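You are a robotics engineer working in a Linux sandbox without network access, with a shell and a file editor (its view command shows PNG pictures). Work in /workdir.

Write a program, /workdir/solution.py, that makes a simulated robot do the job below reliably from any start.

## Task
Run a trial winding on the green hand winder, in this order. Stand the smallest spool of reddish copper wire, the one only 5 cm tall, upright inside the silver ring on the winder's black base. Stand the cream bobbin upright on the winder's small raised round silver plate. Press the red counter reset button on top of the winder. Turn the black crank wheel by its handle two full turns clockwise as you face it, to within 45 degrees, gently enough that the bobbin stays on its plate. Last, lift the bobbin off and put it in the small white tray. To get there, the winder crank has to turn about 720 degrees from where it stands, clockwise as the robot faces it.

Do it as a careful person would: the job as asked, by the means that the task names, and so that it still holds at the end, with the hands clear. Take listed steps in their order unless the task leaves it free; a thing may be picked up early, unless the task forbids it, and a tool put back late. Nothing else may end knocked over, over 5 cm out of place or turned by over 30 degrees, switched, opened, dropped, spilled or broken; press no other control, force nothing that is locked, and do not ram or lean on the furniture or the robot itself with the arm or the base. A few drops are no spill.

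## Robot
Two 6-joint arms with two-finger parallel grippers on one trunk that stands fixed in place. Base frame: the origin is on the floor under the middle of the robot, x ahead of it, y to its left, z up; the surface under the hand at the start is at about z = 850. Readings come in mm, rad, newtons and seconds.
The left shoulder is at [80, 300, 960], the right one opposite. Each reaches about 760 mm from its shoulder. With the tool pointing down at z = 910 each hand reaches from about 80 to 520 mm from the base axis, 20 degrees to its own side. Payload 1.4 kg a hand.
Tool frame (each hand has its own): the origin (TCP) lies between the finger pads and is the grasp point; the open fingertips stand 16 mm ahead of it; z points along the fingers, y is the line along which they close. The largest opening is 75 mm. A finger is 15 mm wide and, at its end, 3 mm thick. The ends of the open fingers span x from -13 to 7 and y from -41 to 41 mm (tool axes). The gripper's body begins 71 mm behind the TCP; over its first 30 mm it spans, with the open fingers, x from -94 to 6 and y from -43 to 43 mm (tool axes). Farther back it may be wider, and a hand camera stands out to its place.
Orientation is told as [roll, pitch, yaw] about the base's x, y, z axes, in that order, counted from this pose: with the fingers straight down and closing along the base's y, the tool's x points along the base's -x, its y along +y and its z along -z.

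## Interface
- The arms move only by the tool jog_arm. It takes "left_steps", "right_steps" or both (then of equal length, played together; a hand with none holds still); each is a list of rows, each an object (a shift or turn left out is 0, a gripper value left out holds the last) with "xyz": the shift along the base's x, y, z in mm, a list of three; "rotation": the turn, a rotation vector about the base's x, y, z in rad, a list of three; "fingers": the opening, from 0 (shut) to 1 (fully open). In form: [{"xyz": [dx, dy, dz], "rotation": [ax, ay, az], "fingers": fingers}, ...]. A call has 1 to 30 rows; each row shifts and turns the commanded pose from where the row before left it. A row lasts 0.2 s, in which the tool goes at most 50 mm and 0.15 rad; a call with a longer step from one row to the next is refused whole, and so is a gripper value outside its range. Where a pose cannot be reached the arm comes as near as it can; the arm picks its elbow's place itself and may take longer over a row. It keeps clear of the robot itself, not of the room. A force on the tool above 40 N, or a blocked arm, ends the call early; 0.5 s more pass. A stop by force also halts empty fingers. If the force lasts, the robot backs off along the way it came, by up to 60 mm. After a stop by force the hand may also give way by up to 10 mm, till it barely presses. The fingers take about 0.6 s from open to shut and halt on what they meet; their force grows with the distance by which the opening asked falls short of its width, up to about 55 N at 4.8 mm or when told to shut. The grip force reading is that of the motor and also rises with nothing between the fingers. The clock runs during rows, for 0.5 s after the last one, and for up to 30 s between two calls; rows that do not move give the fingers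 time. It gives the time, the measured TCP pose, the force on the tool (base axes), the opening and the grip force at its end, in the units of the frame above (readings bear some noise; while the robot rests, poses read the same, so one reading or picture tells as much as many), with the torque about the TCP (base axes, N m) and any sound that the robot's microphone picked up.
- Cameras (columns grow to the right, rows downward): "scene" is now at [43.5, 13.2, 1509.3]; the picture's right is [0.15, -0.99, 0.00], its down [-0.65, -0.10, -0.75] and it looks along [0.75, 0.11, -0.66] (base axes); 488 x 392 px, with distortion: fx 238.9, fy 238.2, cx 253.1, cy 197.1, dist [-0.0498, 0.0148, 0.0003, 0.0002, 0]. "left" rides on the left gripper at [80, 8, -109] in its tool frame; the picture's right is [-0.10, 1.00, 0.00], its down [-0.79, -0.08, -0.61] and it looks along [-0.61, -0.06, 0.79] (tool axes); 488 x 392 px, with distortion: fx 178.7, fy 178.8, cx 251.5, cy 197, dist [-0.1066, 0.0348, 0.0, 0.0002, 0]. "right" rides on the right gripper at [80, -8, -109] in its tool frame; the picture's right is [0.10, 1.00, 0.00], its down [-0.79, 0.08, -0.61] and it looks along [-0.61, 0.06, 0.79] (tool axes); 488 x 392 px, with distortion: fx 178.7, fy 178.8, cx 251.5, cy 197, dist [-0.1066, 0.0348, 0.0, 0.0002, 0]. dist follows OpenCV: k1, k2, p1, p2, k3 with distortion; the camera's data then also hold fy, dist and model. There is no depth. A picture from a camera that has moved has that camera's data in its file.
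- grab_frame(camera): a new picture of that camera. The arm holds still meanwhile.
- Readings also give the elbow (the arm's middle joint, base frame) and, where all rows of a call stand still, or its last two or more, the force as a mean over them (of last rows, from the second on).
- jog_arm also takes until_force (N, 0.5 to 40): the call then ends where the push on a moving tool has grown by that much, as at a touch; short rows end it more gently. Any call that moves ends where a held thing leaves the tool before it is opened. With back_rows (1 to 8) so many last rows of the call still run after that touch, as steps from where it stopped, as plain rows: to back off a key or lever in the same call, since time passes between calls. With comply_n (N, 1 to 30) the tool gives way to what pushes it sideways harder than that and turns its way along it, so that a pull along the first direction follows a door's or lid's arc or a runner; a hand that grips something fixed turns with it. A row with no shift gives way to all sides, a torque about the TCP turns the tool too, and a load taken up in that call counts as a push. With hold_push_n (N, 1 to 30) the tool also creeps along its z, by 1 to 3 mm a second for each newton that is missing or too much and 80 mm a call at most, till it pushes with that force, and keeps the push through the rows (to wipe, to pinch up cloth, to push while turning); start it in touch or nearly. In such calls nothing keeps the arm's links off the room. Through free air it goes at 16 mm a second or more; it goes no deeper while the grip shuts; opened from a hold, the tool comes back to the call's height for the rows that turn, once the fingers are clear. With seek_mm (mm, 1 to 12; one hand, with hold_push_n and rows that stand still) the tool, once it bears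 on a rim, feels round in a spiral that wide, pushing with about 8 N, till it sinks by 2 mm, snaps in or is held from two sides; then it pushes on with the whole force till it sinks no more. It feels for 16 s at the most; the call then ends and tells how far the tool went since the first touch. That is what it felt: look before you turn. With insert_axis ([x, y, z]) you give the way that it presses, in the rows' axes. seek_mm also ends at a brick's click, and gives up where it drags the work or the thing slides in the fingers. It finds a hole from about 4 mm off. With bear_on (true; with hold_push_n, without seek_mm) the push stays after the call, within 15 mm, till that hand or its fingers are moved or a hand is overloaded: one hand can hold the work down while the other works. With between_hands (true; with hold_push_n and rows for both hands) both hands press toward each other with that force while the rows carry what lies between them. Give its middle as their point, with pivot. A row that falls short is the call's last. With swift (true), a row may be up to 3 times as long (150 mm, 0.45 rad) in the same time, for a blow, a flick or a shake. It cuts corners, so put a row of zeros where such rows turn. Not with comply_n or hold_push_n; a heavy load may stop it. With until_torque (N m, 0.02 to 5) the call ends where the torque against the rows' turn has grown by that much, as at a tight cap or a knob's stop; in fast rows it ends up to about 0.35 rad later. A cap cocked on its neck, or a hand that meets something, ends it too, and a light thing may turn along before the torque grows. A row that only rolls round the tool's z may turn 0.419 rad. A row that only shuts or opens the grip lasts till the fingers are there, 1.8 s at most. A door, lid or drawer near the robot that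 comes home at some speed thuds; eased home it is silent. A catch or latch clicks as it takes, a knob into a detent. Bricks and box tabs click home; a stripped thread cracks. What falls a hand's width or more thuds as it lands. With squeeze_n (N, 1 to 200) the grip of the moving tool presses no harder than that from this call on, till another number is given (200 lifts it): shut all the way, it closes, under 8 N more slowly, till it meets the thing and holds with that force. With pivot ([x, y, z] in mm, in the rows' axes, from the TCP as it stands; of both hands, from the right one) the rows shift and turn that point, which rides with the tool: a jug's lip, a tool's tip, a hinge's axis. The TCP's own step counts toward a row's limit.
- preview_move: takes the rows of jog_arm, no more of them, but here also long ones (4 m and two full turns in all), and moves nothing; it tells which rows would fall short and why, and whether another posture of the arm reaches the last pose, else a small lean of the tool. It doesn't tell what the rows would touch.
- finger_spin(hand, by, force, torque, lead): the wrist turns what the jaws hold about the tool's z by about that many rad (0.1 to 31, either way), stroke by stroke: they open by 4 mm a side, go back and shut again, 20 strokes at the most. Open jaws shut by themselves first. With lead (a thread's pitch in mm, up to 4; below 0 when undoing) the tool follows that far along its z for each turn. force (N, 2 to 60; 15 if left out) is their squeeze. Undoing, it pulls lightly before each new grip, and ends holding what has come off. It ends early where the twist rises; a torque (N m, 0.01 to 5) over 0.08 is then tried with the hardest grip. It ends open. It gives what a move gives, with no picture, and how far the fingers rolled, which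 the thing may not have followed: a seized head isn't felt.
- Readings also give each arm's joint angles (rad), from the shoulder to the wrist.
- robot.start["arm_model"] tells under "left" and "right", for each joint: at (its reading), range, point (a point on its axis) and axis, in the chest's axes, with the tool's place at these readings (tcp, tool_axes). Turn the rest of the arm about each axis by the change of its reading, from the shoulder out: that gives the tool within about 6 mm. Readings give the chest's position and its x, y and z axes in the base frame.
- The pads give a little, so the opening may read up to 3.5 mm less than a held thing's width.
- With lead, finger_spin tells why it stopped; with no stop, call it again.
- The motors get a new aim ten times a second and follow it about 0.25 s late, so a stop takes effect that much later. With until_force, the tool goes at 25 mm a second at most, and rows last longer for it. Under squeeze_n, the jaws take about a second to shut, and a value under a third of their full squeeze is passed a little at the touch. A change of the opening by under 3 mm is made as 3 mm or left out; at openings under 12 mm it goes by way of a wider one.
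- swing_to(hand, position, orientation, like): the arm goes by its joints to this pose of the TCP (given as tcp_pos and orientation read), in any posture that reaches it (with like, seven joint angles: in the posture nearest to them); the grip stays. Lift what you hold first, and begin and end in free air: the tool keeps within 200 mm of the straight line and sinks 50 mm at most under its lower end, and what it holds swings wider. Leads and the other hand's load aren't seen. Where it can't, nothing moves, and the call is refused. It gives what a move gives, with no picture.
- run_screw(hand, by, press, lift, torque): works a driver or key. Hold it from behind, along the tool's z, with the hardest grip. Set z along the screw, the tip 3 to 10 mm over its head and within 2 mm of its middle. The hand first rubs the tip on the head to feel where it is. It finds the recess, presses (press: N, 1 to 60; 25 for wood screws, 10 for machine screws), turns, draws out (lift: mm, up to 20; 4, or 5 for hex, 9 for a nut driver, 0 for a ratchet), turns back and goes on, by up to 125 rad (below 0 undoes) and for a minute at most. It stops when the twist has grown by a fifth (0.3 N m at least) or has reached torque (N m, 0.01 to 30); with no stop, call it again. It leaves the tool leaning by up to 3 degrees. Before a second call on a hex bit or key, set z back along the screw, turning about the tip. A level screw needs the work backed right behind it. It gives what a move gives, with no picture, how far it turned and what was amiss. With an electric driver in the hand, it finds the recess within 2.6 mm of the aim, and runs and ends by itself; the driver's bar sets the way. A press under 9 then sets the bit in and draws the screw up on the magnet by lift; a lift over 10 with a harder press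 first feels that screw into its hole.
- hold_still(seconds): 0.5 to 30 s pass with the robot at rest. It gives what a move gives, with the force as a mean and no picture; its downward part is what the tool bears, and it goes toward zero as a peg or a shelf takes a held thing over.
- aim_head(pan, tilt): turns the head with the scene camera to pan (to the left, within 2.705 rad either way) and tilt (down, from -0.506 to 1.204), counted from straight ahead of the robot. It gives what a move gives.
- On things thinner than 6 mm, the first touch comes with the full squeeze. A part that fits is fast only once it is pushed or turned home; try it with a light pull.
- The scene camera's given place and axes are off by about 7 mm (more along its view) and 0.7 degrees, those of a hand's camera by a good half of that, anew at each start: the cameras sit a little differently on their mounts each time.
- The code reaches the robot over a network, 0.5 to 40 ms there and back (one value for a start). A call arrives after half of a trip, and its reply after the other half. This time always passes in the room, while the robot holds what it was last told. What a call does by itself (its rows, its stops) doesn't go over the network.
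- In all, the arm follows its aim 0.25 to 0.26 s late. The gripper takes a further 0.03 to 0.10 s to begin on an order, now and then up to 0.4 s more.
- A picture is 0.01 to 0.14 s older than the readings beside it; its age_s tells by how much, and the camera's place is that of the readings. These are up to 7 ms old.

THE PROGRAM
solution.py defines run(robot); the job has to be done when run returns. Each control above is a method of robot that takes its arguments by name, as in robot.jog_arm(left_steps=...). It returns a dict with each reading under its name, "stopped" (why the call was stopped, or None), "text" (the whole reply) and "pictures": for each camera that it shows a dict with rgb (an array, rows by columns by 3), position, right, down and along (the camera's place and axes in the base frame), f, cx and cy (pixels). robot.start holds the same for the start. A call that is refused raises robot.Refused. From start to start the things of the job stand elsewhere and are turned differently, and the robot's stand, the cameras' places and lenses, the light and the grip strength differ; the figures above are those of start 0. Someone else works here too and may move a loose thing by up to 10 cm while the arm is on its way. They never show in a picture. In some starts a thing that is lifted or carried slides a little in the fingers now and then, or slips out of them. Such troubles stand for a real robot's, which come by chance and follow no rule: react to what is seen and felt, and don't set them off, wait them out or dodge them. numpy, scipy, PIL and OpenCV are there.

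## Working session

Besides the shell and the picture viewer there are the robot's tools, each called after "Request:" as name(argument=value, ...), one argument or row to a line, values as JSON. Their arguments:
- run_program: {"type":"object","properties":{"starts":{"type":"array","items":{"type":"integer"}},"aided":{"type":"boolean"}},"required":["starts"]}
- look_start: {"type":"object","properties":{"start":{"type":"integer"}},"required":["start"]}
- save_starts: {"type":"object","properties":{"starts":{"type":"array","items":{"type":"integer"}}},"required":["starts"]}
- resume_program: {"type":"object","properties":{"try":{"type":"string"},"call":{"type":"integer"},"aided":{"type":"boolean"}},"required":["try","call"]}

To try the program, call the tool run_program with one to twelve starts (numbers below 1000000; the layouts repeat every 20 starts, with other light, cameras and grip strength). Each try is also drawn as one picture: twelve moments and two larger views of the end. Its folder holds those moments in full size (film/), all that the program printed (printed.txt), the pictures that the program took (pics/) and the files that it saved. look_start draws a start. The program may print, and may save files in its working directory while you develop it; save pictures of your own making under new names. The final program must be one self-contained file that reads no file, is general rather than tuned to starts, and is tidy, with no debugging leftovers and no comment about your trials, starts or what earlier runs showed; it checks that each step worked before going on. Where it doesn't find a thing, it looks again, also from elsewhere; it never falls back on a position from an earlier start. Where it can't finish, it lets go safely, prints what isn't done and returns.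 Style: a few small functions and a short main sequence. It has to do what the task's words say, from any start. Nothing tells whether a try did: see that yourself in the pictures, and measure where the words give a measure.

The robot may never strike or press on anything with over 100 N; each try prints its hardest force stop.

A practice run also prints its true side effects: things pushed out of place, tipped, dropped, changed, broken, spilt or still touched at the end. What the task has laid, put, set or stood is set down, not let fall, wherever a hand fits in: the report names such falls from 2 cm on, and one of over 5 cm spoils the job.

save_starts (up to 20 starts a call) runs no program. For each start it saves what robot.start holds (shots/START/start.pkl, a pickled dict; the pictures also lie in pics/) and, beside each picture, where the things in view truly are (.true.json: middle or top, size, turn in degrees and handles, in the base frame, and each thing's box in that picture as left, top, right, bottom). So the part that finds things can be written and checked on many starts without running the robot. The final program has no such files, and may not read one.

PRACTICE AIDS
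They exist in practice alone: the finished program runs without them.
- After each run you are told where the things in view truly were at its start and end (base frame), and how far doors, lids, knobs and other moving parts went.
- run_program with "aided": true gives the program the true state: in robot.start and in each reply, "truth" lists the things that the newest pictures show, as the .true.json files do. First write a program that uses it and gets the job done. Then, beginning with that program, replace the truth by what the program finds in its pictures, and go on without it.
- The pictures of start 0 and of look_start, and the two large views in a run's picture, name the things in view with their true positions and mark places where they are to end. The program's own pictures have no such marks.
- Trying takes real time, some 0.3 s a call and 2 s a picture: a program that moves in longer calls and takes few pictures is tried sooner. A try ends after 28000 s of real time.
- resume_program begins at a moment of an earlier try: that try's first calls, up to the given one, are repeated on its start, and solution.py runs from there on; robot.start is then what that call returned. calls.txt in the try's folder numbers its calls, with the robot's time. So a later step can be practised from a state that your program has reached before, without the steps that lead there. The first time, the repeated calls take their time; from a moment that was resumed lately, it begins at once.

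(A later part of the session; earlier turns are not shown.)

View /workdir/dev/m0.png

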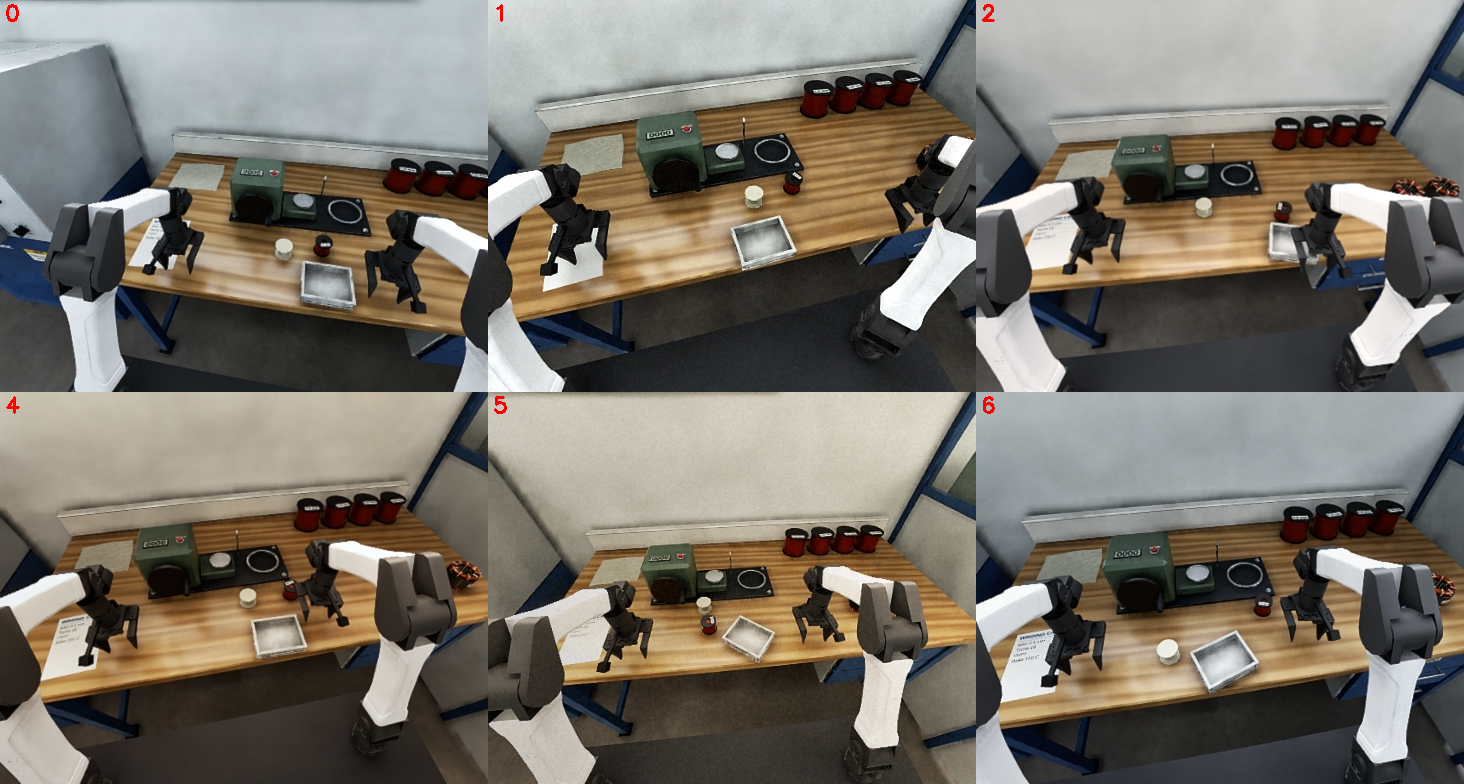

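View /workdir/dev/z.png

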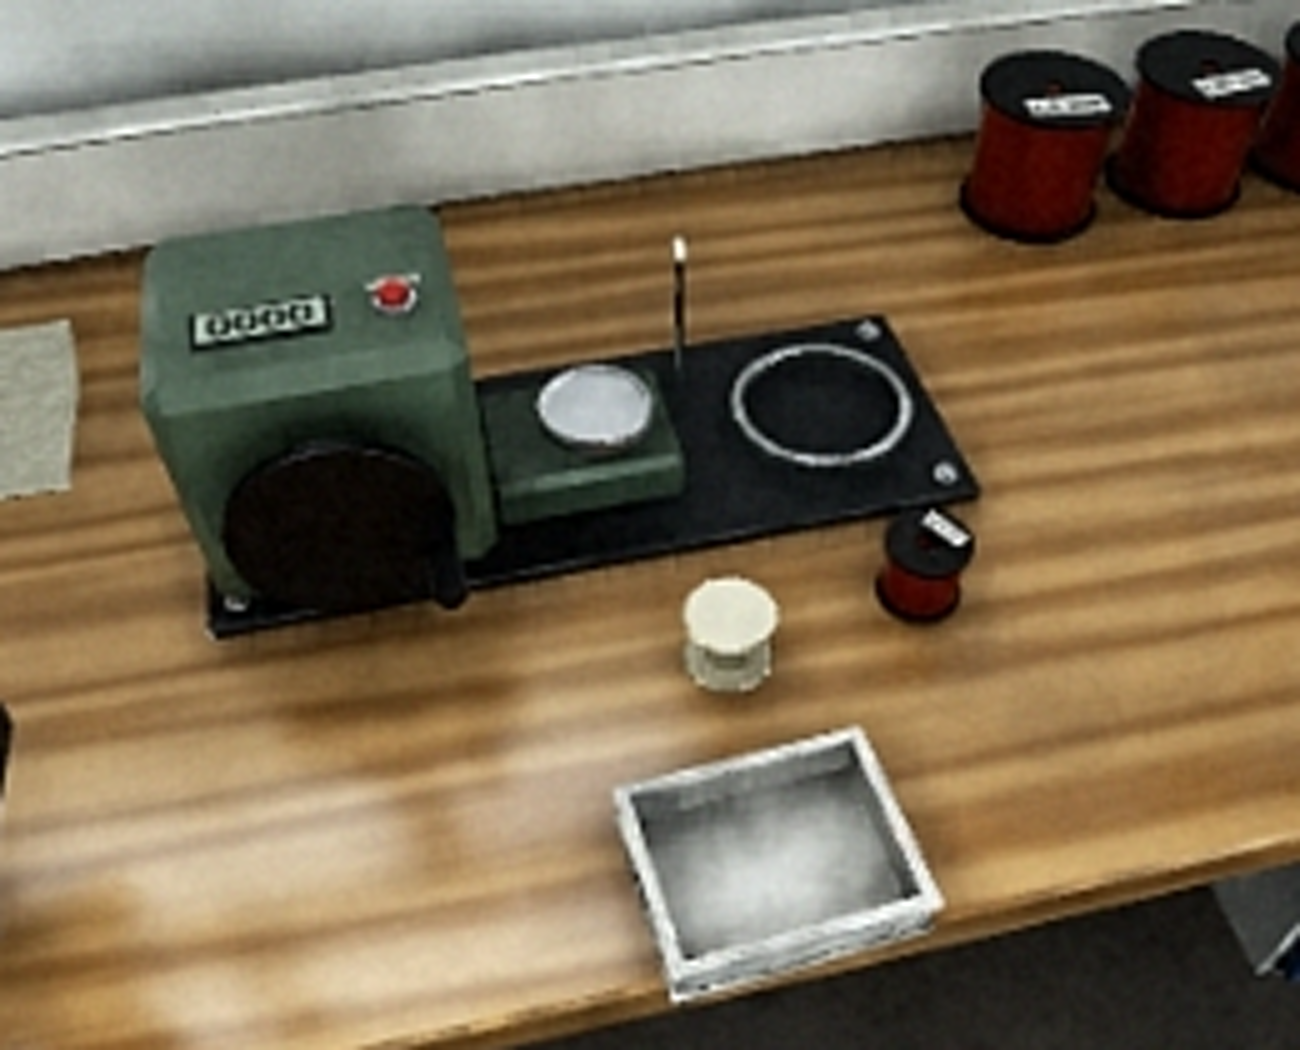

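View /workdir/dev/m1.png

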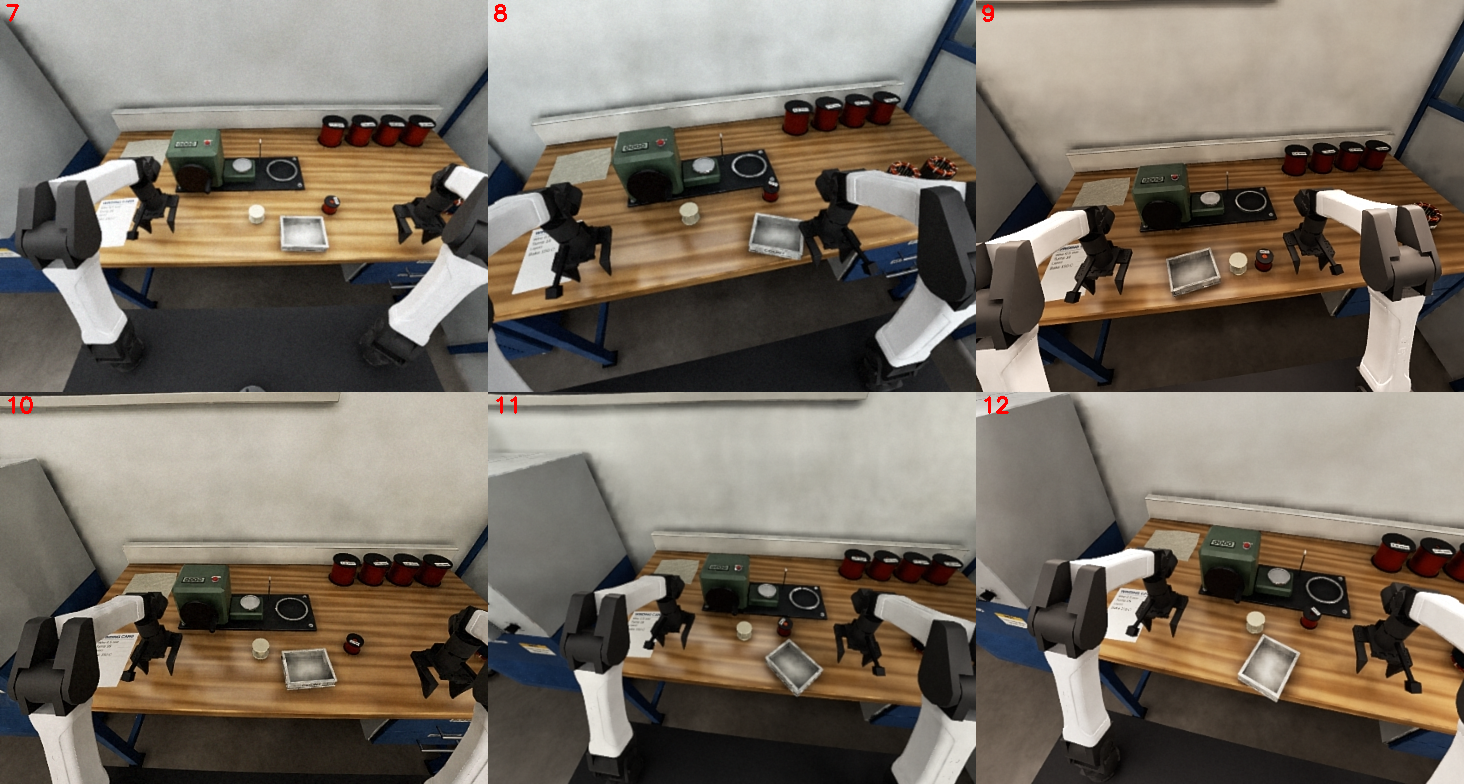

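View /workdir/dev/m2.png

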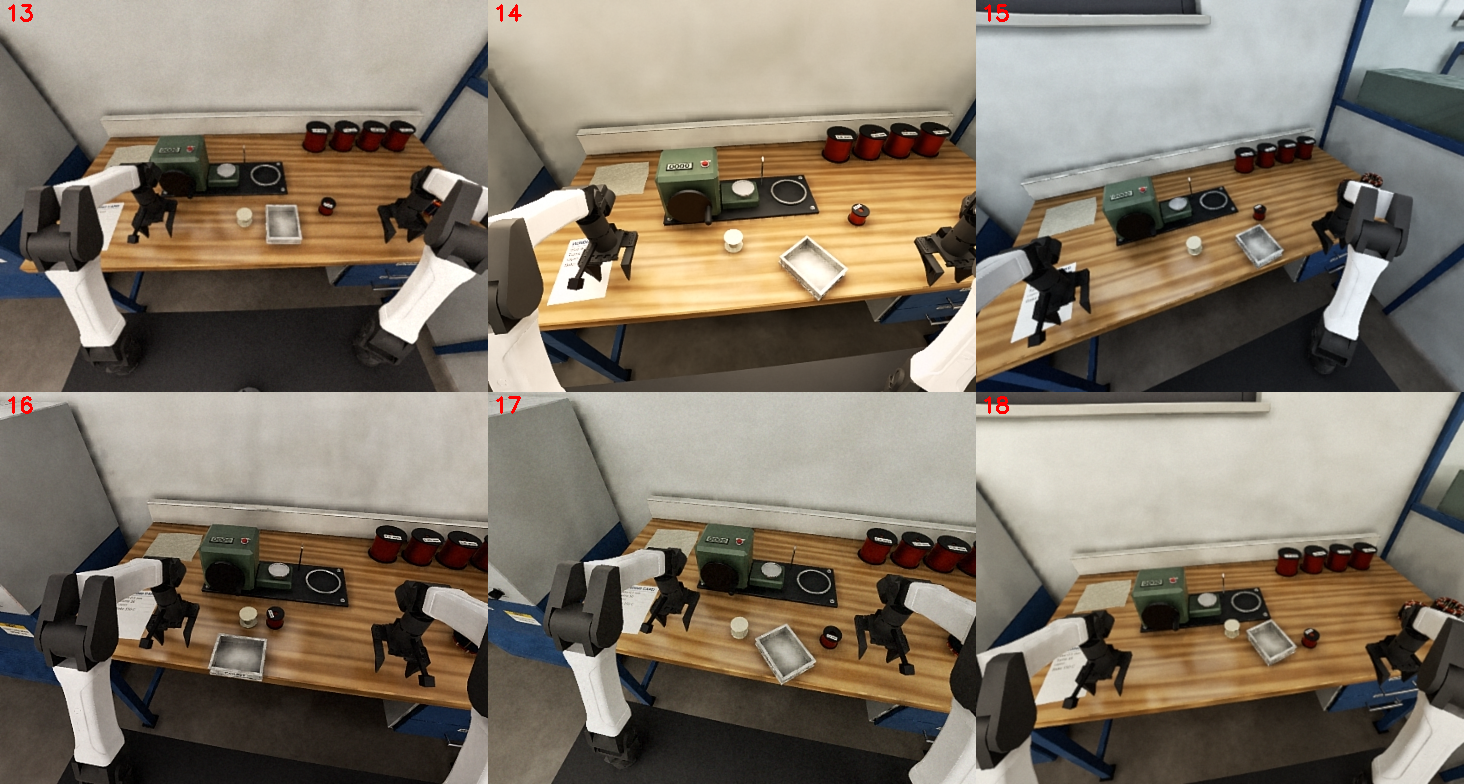

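```bash
cd /workdir; cat > dev/kin.py <<'E'
import numpy as np, pickle
from scipy.spatial.transform import Rotation as Rot
from scipy.optimize import least_squares
R0=np.diag([-1.,1,-1])
def rv(v): return Rot.from_rotvec(v).as_matrix()
class Kin:
    def __init__(s,start,side):
        m=start['arm_model'][side]
        s.at=np.array(m['at']); s.rng=np.array(m['range']); s.pt=np.array(m['point'])+np.array(start['chest position']); s.ax=np.array(m['axis'])
        s.tcp=np.array(m['tcp'])+np.array(start['chest position']); s.R=np.array(m['tool_axes']).T
        s.idx=[0,1,3,4,5,6]
    def fk(s,q,pts=False):
        R=np.eye(3); t=np.zeros(3); P=[]
        for i in s.idx:
            P.append(R@s.pt[i]+t)
            r=rv(s.ax[i]/np.linalg.norm(s.ax[i])*(q[i]-s.at[i]))
            t=t+R@(s.pt[i]-r@s.pt[i]); R=R@r
        if pts: return R@s.tcp+t,R@s.R,np.array(P)
        return R@s.tcp+t,R@s.R
    def ik(s,p,R,q0=None):
        q0=s.at.copy() if q0 is None else np.array(q0,float)
        def f(x):
            q=q0.copy(); q[s.idx]=x; a,b=s.fk(q)
            return np.r_[a-p,200*Rot.from_matrix(b@R.T).as_rotvec()]
        lo,hi=s.rng[s.idx].T
        r=least_squares(f,np.clip(q0[s.idx],lo+1e-3,hi-1e-3),bounds=(lo,hi))
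        q=q0.copy(); q[s.idx]=r.x
        return q,np.linalg.norm(r.fun)
def ori(yaw,tilt,roll=0):
    return rv([0,0,np.radians(yaw)])@rv([0,-np.radians(tilt),0])@R0@rv([0,0,np.radians(roll)])
if __name__=='__main__':
    d=pickle.load(open('shots/0/start.pkl','rb'))
    np.set_printoptions(precision=2,suppress=True,linewidth=150)
    for side,y0 in(('right',-300),('left',300)):
        K=Kin(d,side)
        for name,p in [('plate',(730,30,945)),('plate',(730,-20,945)),('plate',(730,-70,945)),('plate',(680,80,945)),('plate',(680,30,945)),('plate',(680,-120,945)),('ring',(740,-135,900)),('ring',(690,-85,900)),('btn',(700,145,1060)),('btn',(700,45,1060)),('btn',(650,-5,1060)),('near',(394,-36,885)),('near',(450,-180,885))]:
            yaw=np.degrees(np.arctan2(p[1]-y0,p[0]-60)); ok=[]
            for t in range(0,95,5):
                q,e=K.ik(np.array(p,float),ori(yaw,t))
                if e<0.5: ok.append((t,round(q[3],2)))
            print(side,name,p,'r=%.0f yaw=%.0f'%(np.hypot(p[0]-60,p[1]-y0),yaw),[(a,float(b)) for a,b in ok[:4]], ok[-1][0] if ok else None)
E
python3 dev/kin.py
```

```text
right plate (730, 30, 945) r=747 yaw=26 [(75, 0.42), (80, 0.7), (85, 0.83), (90, 0.91)] 90
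right plate (730, -20, 945) r=726 yaw=23 [(70, 0.61), (75, 0.83), (80, 0.97), (85, 1.06)] 90
right plate (730, -70, 945) r=708 yaw=19 [(65, 0.65), (70, 0.88), (75, 1.03), (80, 1.14)] 90
right plate (680, 80, 945) r=727 yaw=32 [(70, 0.59), (75, 0.82), (80, 0.96), (85, 1.05)] 90
right plate (680, 30, 945) r=702 yaw=28 [(60, 0.24), (65, 0.75), (70, 0.95), (75, 1.09)] 90
right plate (680, -120, 945) r=646 yaw=16 [(50, 0.73), (55, 0.98), (60, 1.16), (65, 1.31)] 90
right ring (740, -135, 900) r=700 yaw=14 [(60, 0.69), (65, 0.91), (70, 1.06), (75, 1.17)] 90
right ring (690, -85, 900) r=666 yaw=19 [(50, 0.63), (55, 0.91), (60, 1.09), (65, 1.23)] 90
right btn (700, 145, 1060) r=780 yaw=35 [] None
right btn (700, 45, 1060) r=727 yaw=28 [(80, 0.47), (85, 0.75), (90, 0.9)] 90
right btn (650, -5, 1060) r=660 yaw=27 [(65, 0.7), (70, 0.95), (75, 1.13), (80, 1.26)] 90
right near (394, -36, 885) r=426 yaw=38 [(0, 1.0), (5, 1.18), (10, 1.33), (15, 1.47)] 85
right near (450, -180, 885) r=408 yaw=17 [(0, 1.16), (5, 1.31), (10, 1.45), (15, 1.58)] 80
left plate (730, 30, 945) r=722 yaw=-22 [(70, 0.69), (75, 0.88), (80, 1.01), (85, 1.1)] 90
left plate (730, -20, 945) r=742 yaw=-26 [(75, 0.56), (80, 0.77), (85, 0.89), (90, 0.96)] 90
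left plate (730, -70, 945) r=765 yaw=-29 [(85, 0.49), (90, 0.64)] 90
left plate (680, 80, 945) r=658 yaw=-20 [(50, 0.49), (55, 0.85), (60, 1.06), (65, 1.21)] 90
left plate (680, 30, 945) r=676 yaw=-24 [(55, 0.55), (60, 0.86), (65, 1.05), (70, 1.2)] 90
left plate (680, -120, 945) r=749 yaw=-34 [(75, 0.31), (80, 0.66), (85, 0.81), (90, 0.89)] 90
left ring (740, -135, 900) r=807 yaw=-33 [] None
left ring (690, -85, 900) r=738 yaw=-31 [(70, 0.51), (75, 0.75), (80, 0.88), (85, 0.96)] 90
left btn (700, 145, 1060) r=659 yaw=-14 [(65, 0.72), (70, 0.97), (75, 1.14), (80, 1.27)] 90
left btn (700, 45, 1060) r=689 yaw=-22 [(70, 0.56), (75, 0.85), (80, 1.02), (85, 1.15)] 90
left btn (650, -5, 1060) r=664 yaw=-27 [(65, 0.63), (70, 0.91), (75, 1.09), (80, 1.23)] 90
left near (394, -36, 885) r=474 yaw=-45 [(5, 0.65), (10, 0.93), (15, 1.13), (20, 1.3)] 85
left near (450, -180, 885) r=618 yaw=-51 [(40, 0.79), (45, 1.03), (50, 1.21), (55, 1.35)] 90
```

```bash
cd /workdir; cat > dev/base.py <<'E'
import numpy as np, cv2, pickle, json
from scipy.spatial.transform import Rotation as Rot
np.set_printoptions(precision=1,suppress=True,linewidth=170)
R0=np.diag([-1.,1,-1])
def rv(v): return Rot.from_rotvec(v).as_matrix()
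def ori(yaw,tilt,roll=0):
    return rv([0,0,np.radians(yaw)])@rv([0,-np.radians(tilt),0])@R0@rv([0,0,np.radians(roll)])
class B:
    def __init__(s,robot):
        s.r=robot; s.last=robot.start; s.n=0; s.log=[]
        s.truth={}
        s.upd(robot.start)
    def upd(s,rep):
        s.last=rep
        for t in (rep.get('truth') or {}).get('things',[]) if isinstance(rep.get('truth'),dict) else (rep.get('truth') or []):
            s.truth[t['name']]=t
        return rep
    def pose(s,h):
        return np.array(s.last[h+'_tcp_pos']),Rot.from_euler('xyz',s.last[h+'_orientation']).as_matrix()@R0
    def go(s,h,p,R=None,fingers=None,step=30,show=True,**kw):
        p0,Rc=s.pose(h); R=Rc if R is None else R
        d=np.array(p,float)-p0; w=Rot.from_matrix(R@Rc.T).as_rotvec()
        n=int(max(1,np.ceil(np.linalg.norm(d)/step),np.ceil(np.linalg.norm(w)/0.12)))
        row={'xyz':list(map(float,d/n)),'rotation':list(map(float,w/n))}
        if fingers is not None: row['fingers']=fingers
        while n>0:
            rep=s.upd(s.r.jog_arm(**{h+'_steps':[row]*min(n,30)},**kw)); n-=30
            if rep['stopped']: break
        p1,R1=s.pose(h)
        if show: print(h,'go',np.array(p,float),'err',p1-p,np.degrees(Rot.from_matrix(R1@R.T).as_rotvec()),'F',rep[h+'_force'],'gap',rep[h+'_finger_gap'],rep['stopped'],'t',rep['time_s'],list(rep.get('pictures',{})))
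        return rep
    def shot(s,cam,name):
        rep=s.r.grab_frame(camera=cam)
        for t in (rep.get('truth') or {}).get('things',[]) if isinstance(rep.get('truth'),dict) else (rep.get('truth') or []):
            s.truth[t['name']]=t
        pickle.dump({'rep':rep,'last':{k:v for k,v in s.last.items() if k!='pictures'}},open(f'{name}.pkl','wb'))
        cv2.imwrite(f'{name}.png',rep['pictures'][cam]['rgb'][...,::-1])
        return rep
E
cat > dev/e1.py <<'E'
def run(robot):
    b=B(robot)
    print(type(robot.start.get('truth')), str(robot.start.get('truth'))[:300])
    r=b.go('right',[400,-300,1000]); print(r['text']); print(r.keys())
    b.go('left',[400,300,1000])
    b.go('right',[500,-150,1080],ori(15,75))
    b.go('right',[500,-150,1080],ori(15,75))
    b.go('right',[500,-150,1080],ori(15,75))
    r=b.shot('right','a_right'); print(r['text']); print(r.keys())
    b.shot('scene','a_scene')
    b.go('left',[440,120,1100],ori(-80,50))
    b.shot('left','b_left')
    b.go('left',[420,0,1100],ori(-80,50))
    b.shot('left','b2_left')
    b.go('right',[500,-150,1080],ori(15,75),fingers=0)
    b.shot('left','c_left')
    b.shot('right','c_right')
    b.go('left',[440,200,1050],ori(-20,60))
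    b.shot('left','d_left')
    b.go('left',[520,200,1000],ori(-20,60),fingers=1)
    b.shot('left','e_left')
    b.go('left',[520,200,1080],ori(-20,40),fingers=1)
    b.shot('left','f_left')
    b.go('right',[600,-50,1020],ori(25,65),fingers=1)
    b.shot('right','g_right')
    b.go('right',[480,-20,980],ori(30,45),fingers=1)
    b.shot('right','h_right')
    b.shot('scene','h_scene')
E
cat dev/base.py dev/e1.py > solution.py
```

```text
(no output)
```

Request:
run_program(
  starts=[16],
  aided=true,
)

```text
start 16: the program ran to its end; ended at 21 s after 25 calls; force stops 0; side effects: none; picture: runs/003_start16/film.png
truly, at the start (base frame, mm): copper wire spool middle [539.0, 23.0, 875.0], turned -157.0 degrees; spool stand top [740.0, -135.0, 862.0], turned -90.0 degrees; coil bobbin middle [530.0, 108.0, 872.0], turned 98.0 degrees; winder plate top [730.0, 30.0, 912.0], turned -90.0 degrees; winder crank middle [622.0, 194.0, 945.0], turned to 0.0 degrees (shut 0.0, open 360.0); counting tray middle [392.0, 111.0, 867.0], turned -90.0 degrees; winding card middle [510.0, 510.0, 850.0], its own corners [[400.0, 576.0, 850.0], [410.0, 429.0, 850.0], [620.0, 444.0, 850.0], [610.0, 591.0, 850.0]], 100% lying open; damp stator middle [550.0, -578.0, 886.0], turned -90.0 degrees; bobbins drawer middle [549.0, -650.0, 708.0], slid to 0.0 (shut 0.0, open 390.0); winding spindle middle [730.0, 30.0, 908.0], turned to 0.0 degrees (shut 0.0, open 360.0)
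truly, at the end (base frame, mm): copper wire spool middle [539.0, 23.0, 875.0], turned -157.0 degrees; spool stand top [740.0, -135.0, 862.0], turned -90.0 degrees; coil bobbin middle [530.0, 108.0, 872.0], turned 98.0 degrees; winder plate top [730.0, 30.0, 912.0], turned -90.0 degrees; counter reset button middle [700.0, 145.0, 1047.0], slid to -0.0 (shut 0.0, open 4.0); winder crank middle [622.0, 194.0, 945.0], turned to 0.0 degrees (shut 0.0, open 360.0); counting tray middle [392.0, 111.0, 867.0], turned -90.0 degrees; winding spindle middle [730.0, 30.0, 908.0], turned to 0.0 degrees (shut 0.0, open 360.0); winding card middle [510.0, 510.0, 850.0], its own corners [[400.0, 576.0, 850.0], [410.0, 429.0, 850.0], [620.0, 444.0, 850.0], [610.0, 591.0, 850.0]], 100% lying open
truly, parts that move: winder crank turns from 0 (shut) to 360 (open) degrees: 0 at the start, 0 to 0 on the way, 0 at the end; bobbins drawer slides from 0 (shut) to 390 (open) mm: 0 at the start, 0 to 0 on the way, 0 at the end; winding spindle turns from 0 (shut) to 360 (open) degrees: 0 at the start, 0 to 0 on the way, 0 at the end; counter reset button slides from 0 (shut) to 4 (open) mm: -0 at the start, -0 to -0 on the way, -0 at the end
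0.02, -0.02, -0.02]
left_finger_gap: 75.0
left_grasp_force: 0.1
left_joint angles: [-0.005, 0.464, 0.0, 1.628, 1.045, 1.576, -0.005]
left_elbow: [197.9, 301.0, 1196.0]
right_tcp_pos: [397.9, -301.5, 997.7]
right_orientation: [-0.005, 0.002, 0.0]
right_force: [-6.0, -1.2, -2.2]
right_wrist_torque: [-0.02, -0.07, 0.06]
right_finger_gap: 75.0
right_grasp_force: 0.0
right_joint angles: [-0.002, 0.442, 0.0, 1.213, 1.489, 1.576, -0.002]
right_elbow: [192.9, -300.0, 1199.2]
right joints allow a turn about the tool's z of: [2.094, -2.094]
chest position: [0.0, -0.1, 960.1]
chest axes: [[1.0, 0.0, 0.0], [0.0, 1.0, 0.0], [0.0, 0.0, 1.0]]
head pan, tilt: [0.155, 0.778]
dict_keys(['stopped', 'text', 'time_s', 'left_tcp_pos', 'left_orientation', 'left_force', 'left_wrist_torque', 'left_finger_gap', 'left_grasp_force', 'left_joint angles', 'left_elbow', 'right_tcp_pos', 'right_orientation', 'right_force', 'right_wrist_torque', 'right_finger_gap', 'right_grasp_force', 'right_joint angles', 'right_elbow', "right joints allow a turn about the tool's z of", 'chest position', 'chest axes', 'head pan, tilt', 'truth', 'pictures'])
left go [ 400.  300. 1000.] err [-0.9  1.9 -3. ] [ 0.   0.1 -0.1] F [-4.9, 0.9, -3.4] gap 75.0 None t 2.7 []
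right go [ 500. -150. 1080.] err [ 3.2  1.  -0.5] [0.2 0.7 0. ] F [-0.2, -1.0, -0.6] gap 75.0 None t 5.6 []
right go [ 500. -150. 1080.] err [0.5 0.7 0. ] [-0.1 -0.1  0.1] F [5.2, 0.5, 1.8] gap 75.0 None t 6.3 []
right go [ 500. -150. 1080.] err [ 0.5  0.7 -0.1] [-0.1 -0.1  0.1] F [3.6, 0.5, 2.0] gap 75.0 None t 7.0 []
taken
dict_keys(['stopped', 'text', 'taken', 'truth', 'pictures'])
left go [ 440.  120. 1100.] err [-0.1  0.4  3. ] [-0.1  0.2  0.9] F [0.1, -0.7, -0.8] gap 75.0 None t 10.4 []
left go [ 420.    0. 1100.] err [-2.8 -0.9 -1.1] [-0.   0.1 -1.1] F [-1.3, 1.4, -1.5] gap 75.0 None t 11.9 []
right go [ 500. -150. 1080.] err [-0.9 -0.5 -1.6] [-0.2  0.3 -0.1] F [1.2, -0.5, -1.6] gap 0.0 None t 13.2 []
left go [ 440.  200. 1050.] err [ 3.2 -3.6 -0.8] [ 0.4  0.6 -0.2] F [1.6, -1.1, 2.0] gap 75.0 None t 15.5 []
left go [ 520.  200. 1000.] err [-5.1  1.4 -0.9] [-0.   0.   0.5] F [-5.6, 0.4, -0.8] gap 75.0 None t 16.9 []
left go [ 520.  200. 1080.] err [4.  1.4 4.4] [-0.7 -0.8  0.2] F [-7.5, 1.9, -6.2] gap 75.0 None t 18.1 []
right go [ 600.  -50. 1020.] err [-1.8 -3.1  7.3] [ 0.7 -1.  -0.8] F [-7.6, -3.9, -2.2] gap 75.0 None t 19.8 []
right go [480. -20. 980.] err [ 4.8  3.1 -7.5] [-0.3  0.4  0.9] F [1.1, 0.4, -0.5] gap 75.0 None t 21.4 []
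```

```bash
cd /workdir; ls runs/003_start16 runs/003_start16/*/; head -c 700 runs/003_start16/printed.txt; cat runs/003_start16/calls.txt | head -5
```

```text
runs/003_start16:
a_right.pkl
a_right.png
a_scene.pkl
a_scene.png
b2_left.pkl
b2_left.png
b_left.pkl
b_left.png
c_left.pkl
c_left.png
c_right.pkl
c_right.png
calls.txt
d_left.pkl
d_left.png
e_left.pkl
e_left.png
f_left.pkl
f_left.png
film
film.png
g_right.pkl
g_right.png
h_right.pkl
h_right.png
h_scene.pkl
h_scene.png
pics
printed.txt
solution.py

runs/003_start16/film/:
00_0s.png
01_6s.png
02_6s.png
03_7s.png
04_7s.png
05_13s.png
06_13s.png
07_20s.png
08_20s.png
09_21s.png
10_21s.png
11_21s.png

runs/003_start16/pics/:
000_left.json
000_left.png
000_right.json
000_right.png
000_scene.json
000_scene.png
007_right.json
007_right.png
008_scene.json
008_scene.png
010_left.json
010_left.png
012_left.json
012_left.png
015_left.json
015_left.png
016_right.json
016_right.png
018_left.json
018_left.png
020_left.json
020_left.png
022_left.json
022_left.png
025_right.json
025_right.png
027_right.json
027_right.png
028_scene.json
028_scene.png
<class 'list'> [{'name': 'copper wire spool', 'centre': [539.0, 23.0, 875.0], 'size': [56.0, 55.0, 50.0], 'yaw': -157.0, 'tilt': 0, 'foot_top_z': [850.0, 900.0]}, {'name': 'spool stand', 'top': [740.0, -135.0, 862.0], 'size': [110.0, 110.0], 'yaw': -90.0}, {'name': 'coil bobbin', 'centre': [530.0, 108.0, 872.0], '
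right go [ 400. -300. 1000.] err [-2.1 -1.5 -2.3] [0.1 0.2 0.1] F [-6.0, -1.2, -2.2] gap 75.0 None t 1.3 []
time_s: 1.3
left_tcp_pos: [397.7, 302.7, 885.2]
left_orientation: [0.005, -0.003, -0.002]
left_force: [-0.2, 0.4, 0.1]
left_wrist_torque: [-0.02, -0.02, -0.02]
left_finger_gap: 75.0
left_grasp_force: 0.1
left_joint angles: [-0.005, 0.464, 0.0, 1.628, 1.045, 1.576, -0.005]
lef1 1.3 s jog_arm
2 2.7 s jog_arm
3 5.6 s jog_arm
4 6.3 s jog_arm
5 7.0 s jog_arm
```

View /workdir/runs/003_start16/film.png

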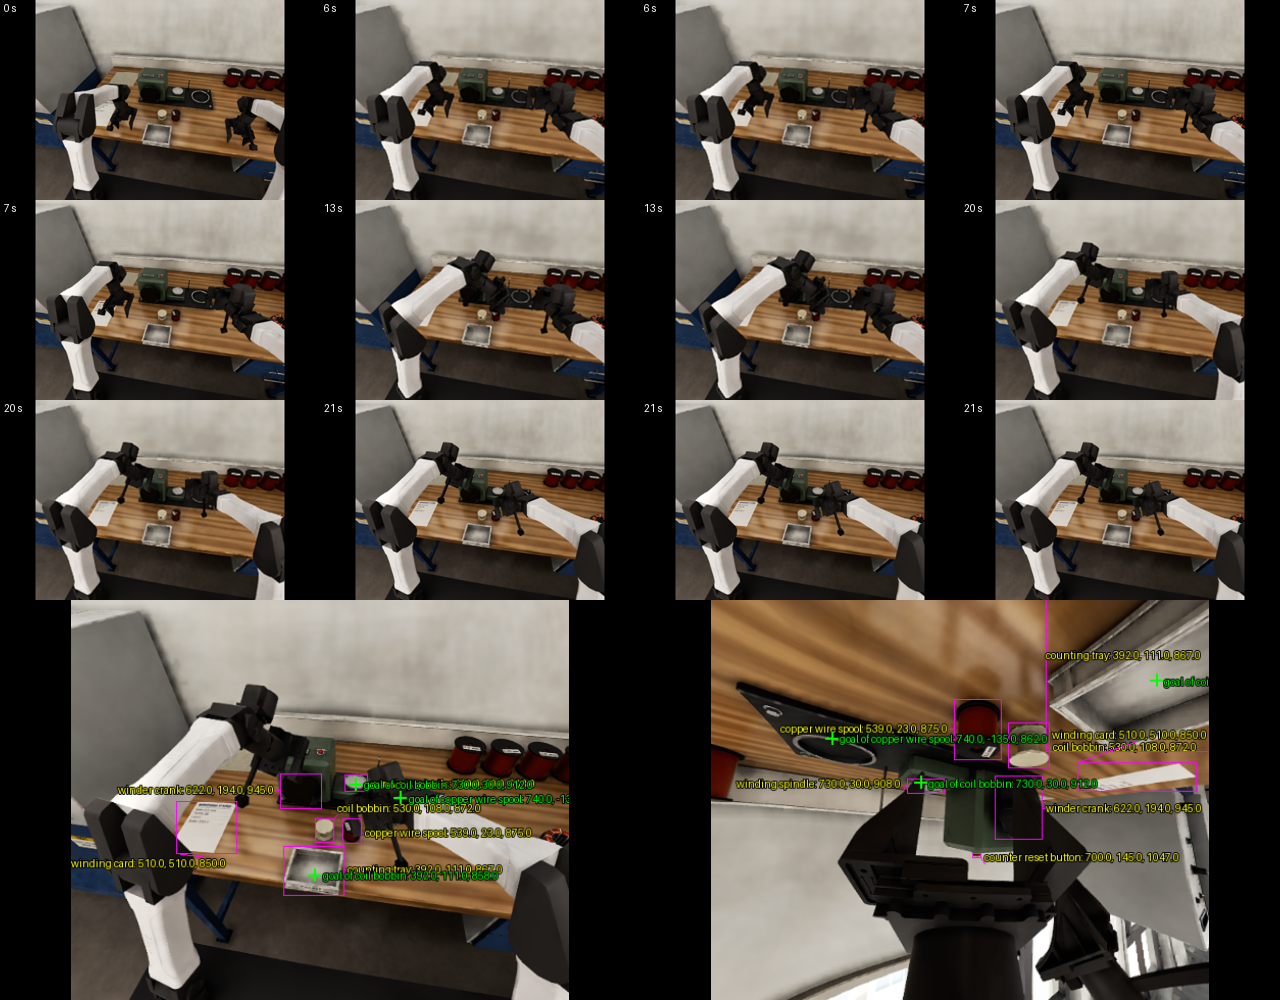

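```bash
cd /workdir; cat > dev/show.py <<'E'
import sys,cv2,numpy as np,os
# show.py out scale cols files...
out,sc,cols=sys.argv[1],float(sys.argv[2]),int(sys.argv[3]); ims=[]
for f in sys.argv[4:]:
    im=cv2.imread(f)
    if 'scene' not in f and 'film' not in f: im=im[::-1,::-1]
    im=(255*(im/255.)**0.7).astype(np.uint8)
    im=cv2.resize(im,(int(488*sc),int(392*sc)),interpolation=cv2.INTER_CUBIC if sc>=1 else cv2.INTER_AREA)
    cv2.putText(im,os.path.basename(f)[:-4],(5,15),0,0.5,(0,0,255),1); ims.append(im)
while len(ims)%cols: ims.append(np.zeros_like(ims[0]))
cv2.imwrite(out,np.vstack([np.hstack(ims[i:i+cols]) for i in range(0,len(ims),cols)]))
E
d=runs/003_start16; python3 dev/show.py dev/a.png 1.5 2 $d/b_left.png $d/c_left.png $d/a_right.png $d/c_right.png;  python3 dev/show.py dev/b.png 1.5 2 $d/d_left.png $d/e_left.png $d/g_right.png $d/h_right.png
```

```text
(no output)
```

View /workdir/dev/a.png

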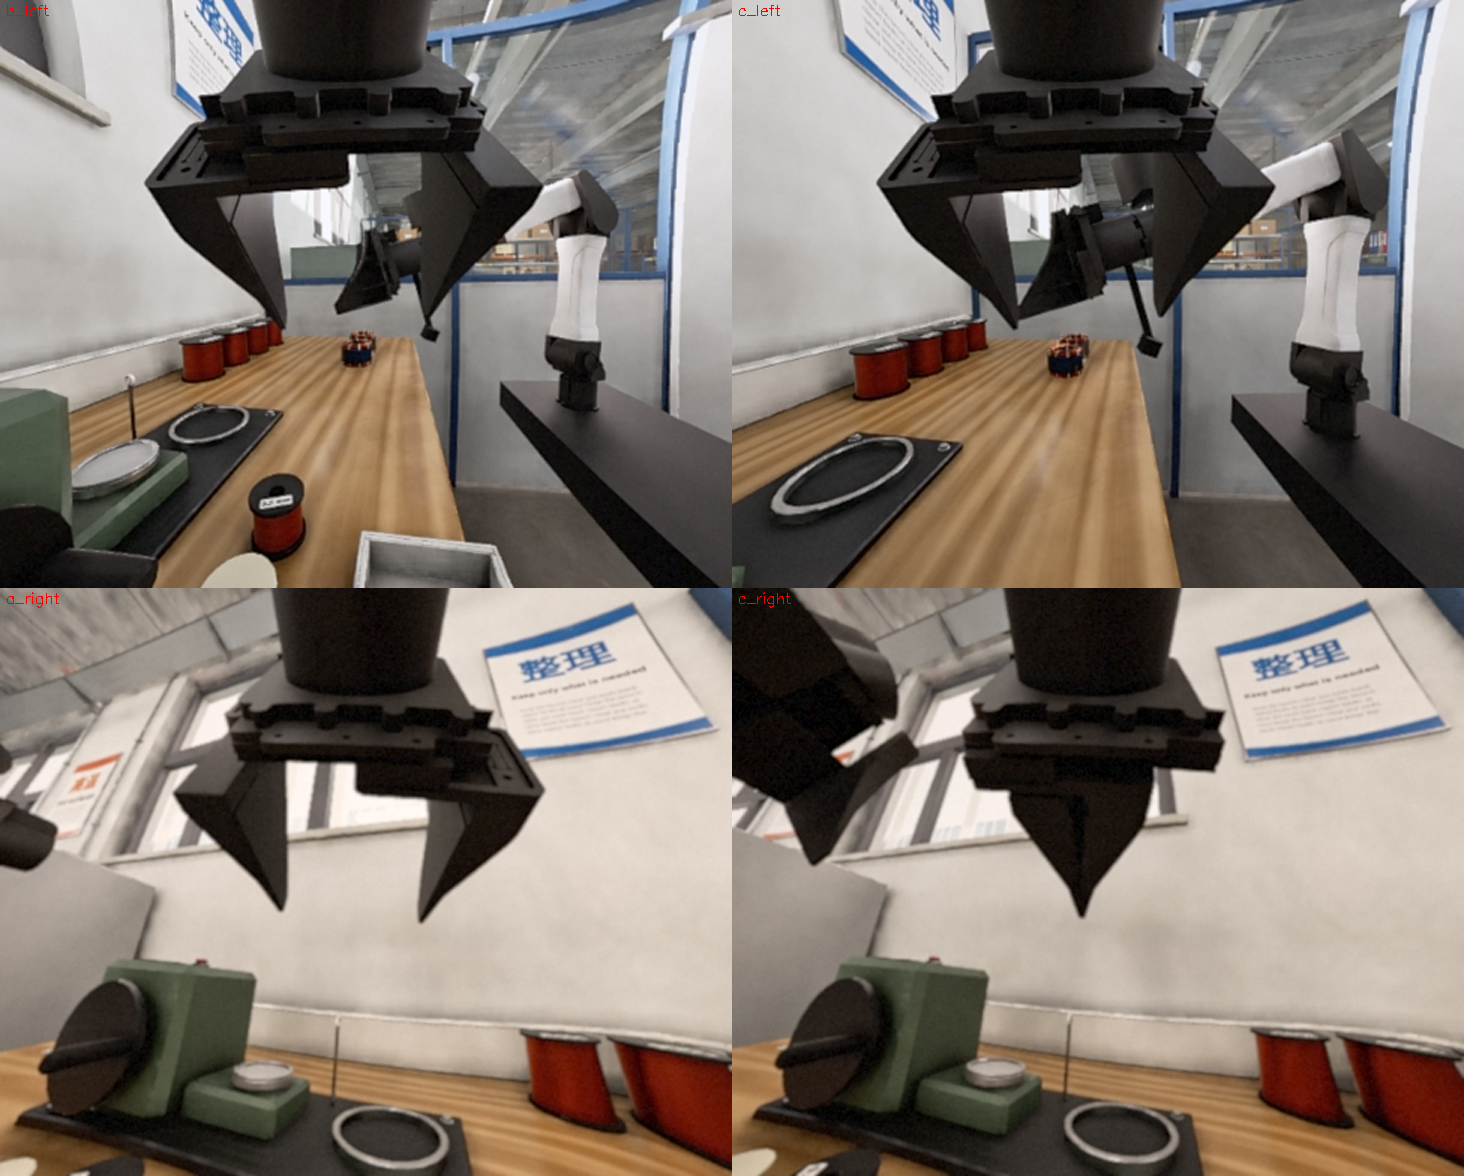

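View /workdir/dev/b.png

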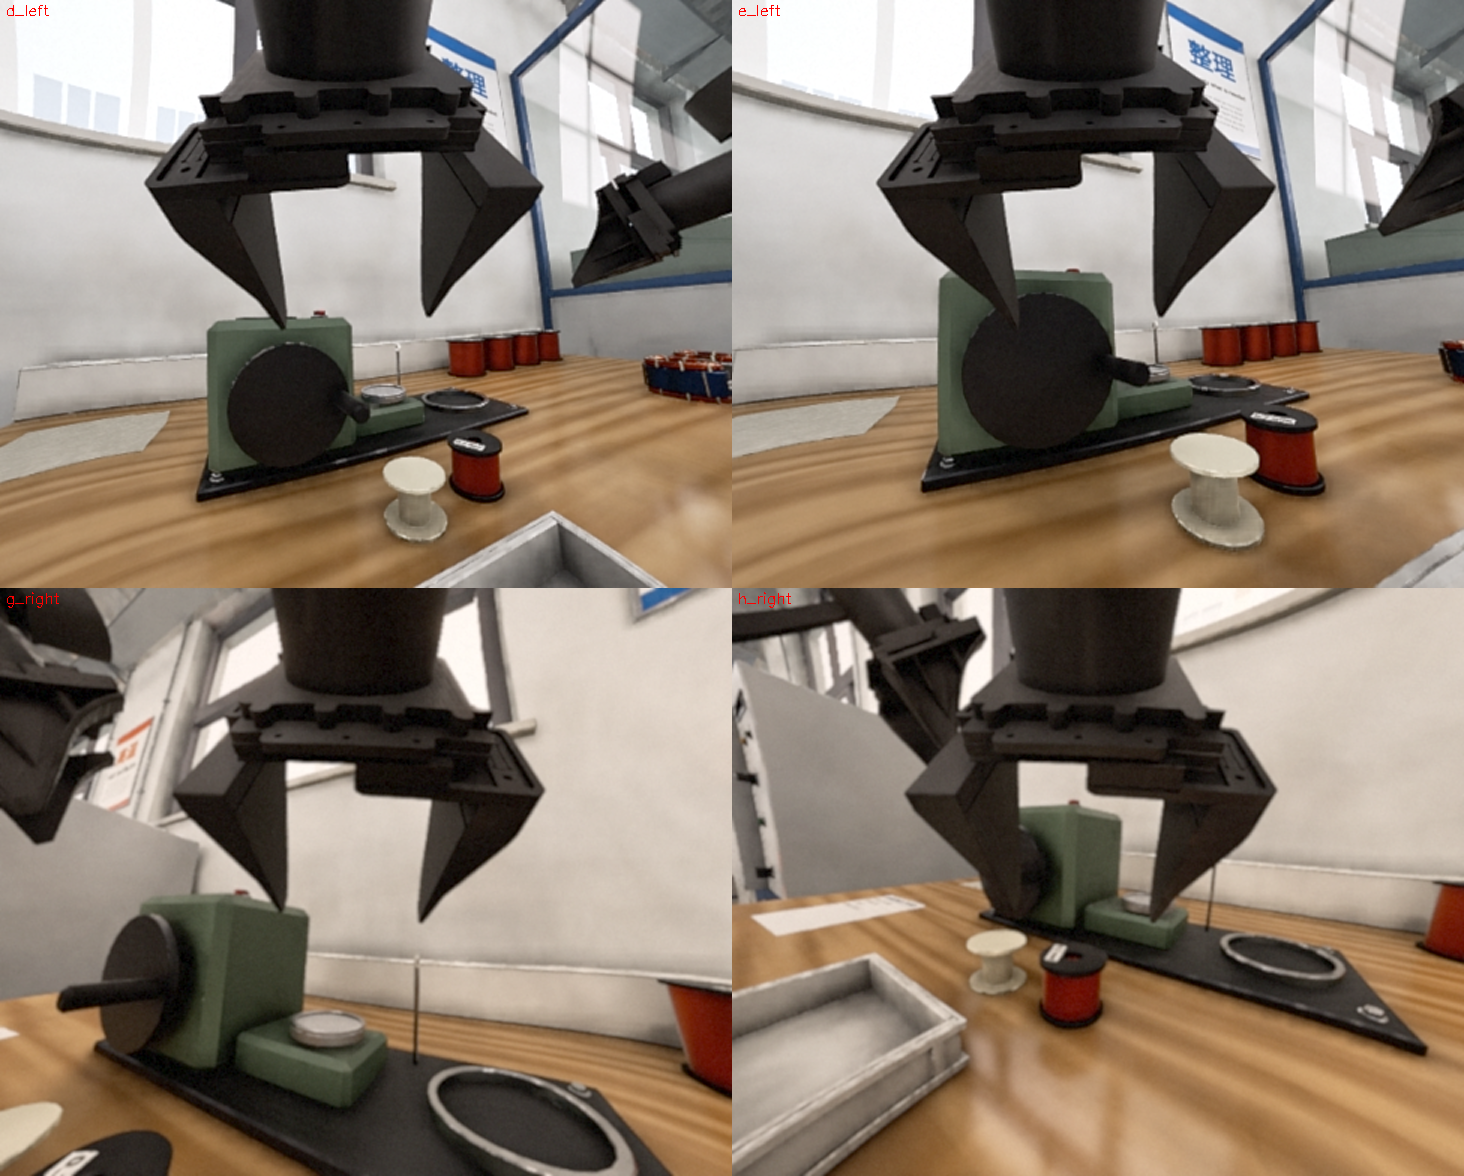

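```bash
cd /workdir
cat > dev/zoom.py <<'E'
import sys,cv2,numpy as np
# zoom.py file x0 y0 x1 y1 scale out : upright crop with grid ticks in UPRIGHT pixel coordinates
f=sys.argv[1]; x0,y0,x1,y1,sc=map(int,sys.argv[2:7]); im=cv2.imread(f)
if 'scene' not in f and 'film' not in f: im=im[::-1,::-1]
im=(255*(im[y0:y1,x0:x1]/255.)**0.6).astype(np.uint8)
im=cv2.resize(im,None,fx=sc,fy=sc,interpolation=cv2.INTER_CUBIC)
cv2.imwrite(sys.argv[7],im)
E
d=runs/003_start16; python3 dev/zoom.py $d/g_right.png 20 180 488 392 3 dev/a.png; python3 dev/zoom.py $d/d_left.png 110 195 370 370 5 dev/b.png
```

```text
(no output)
```

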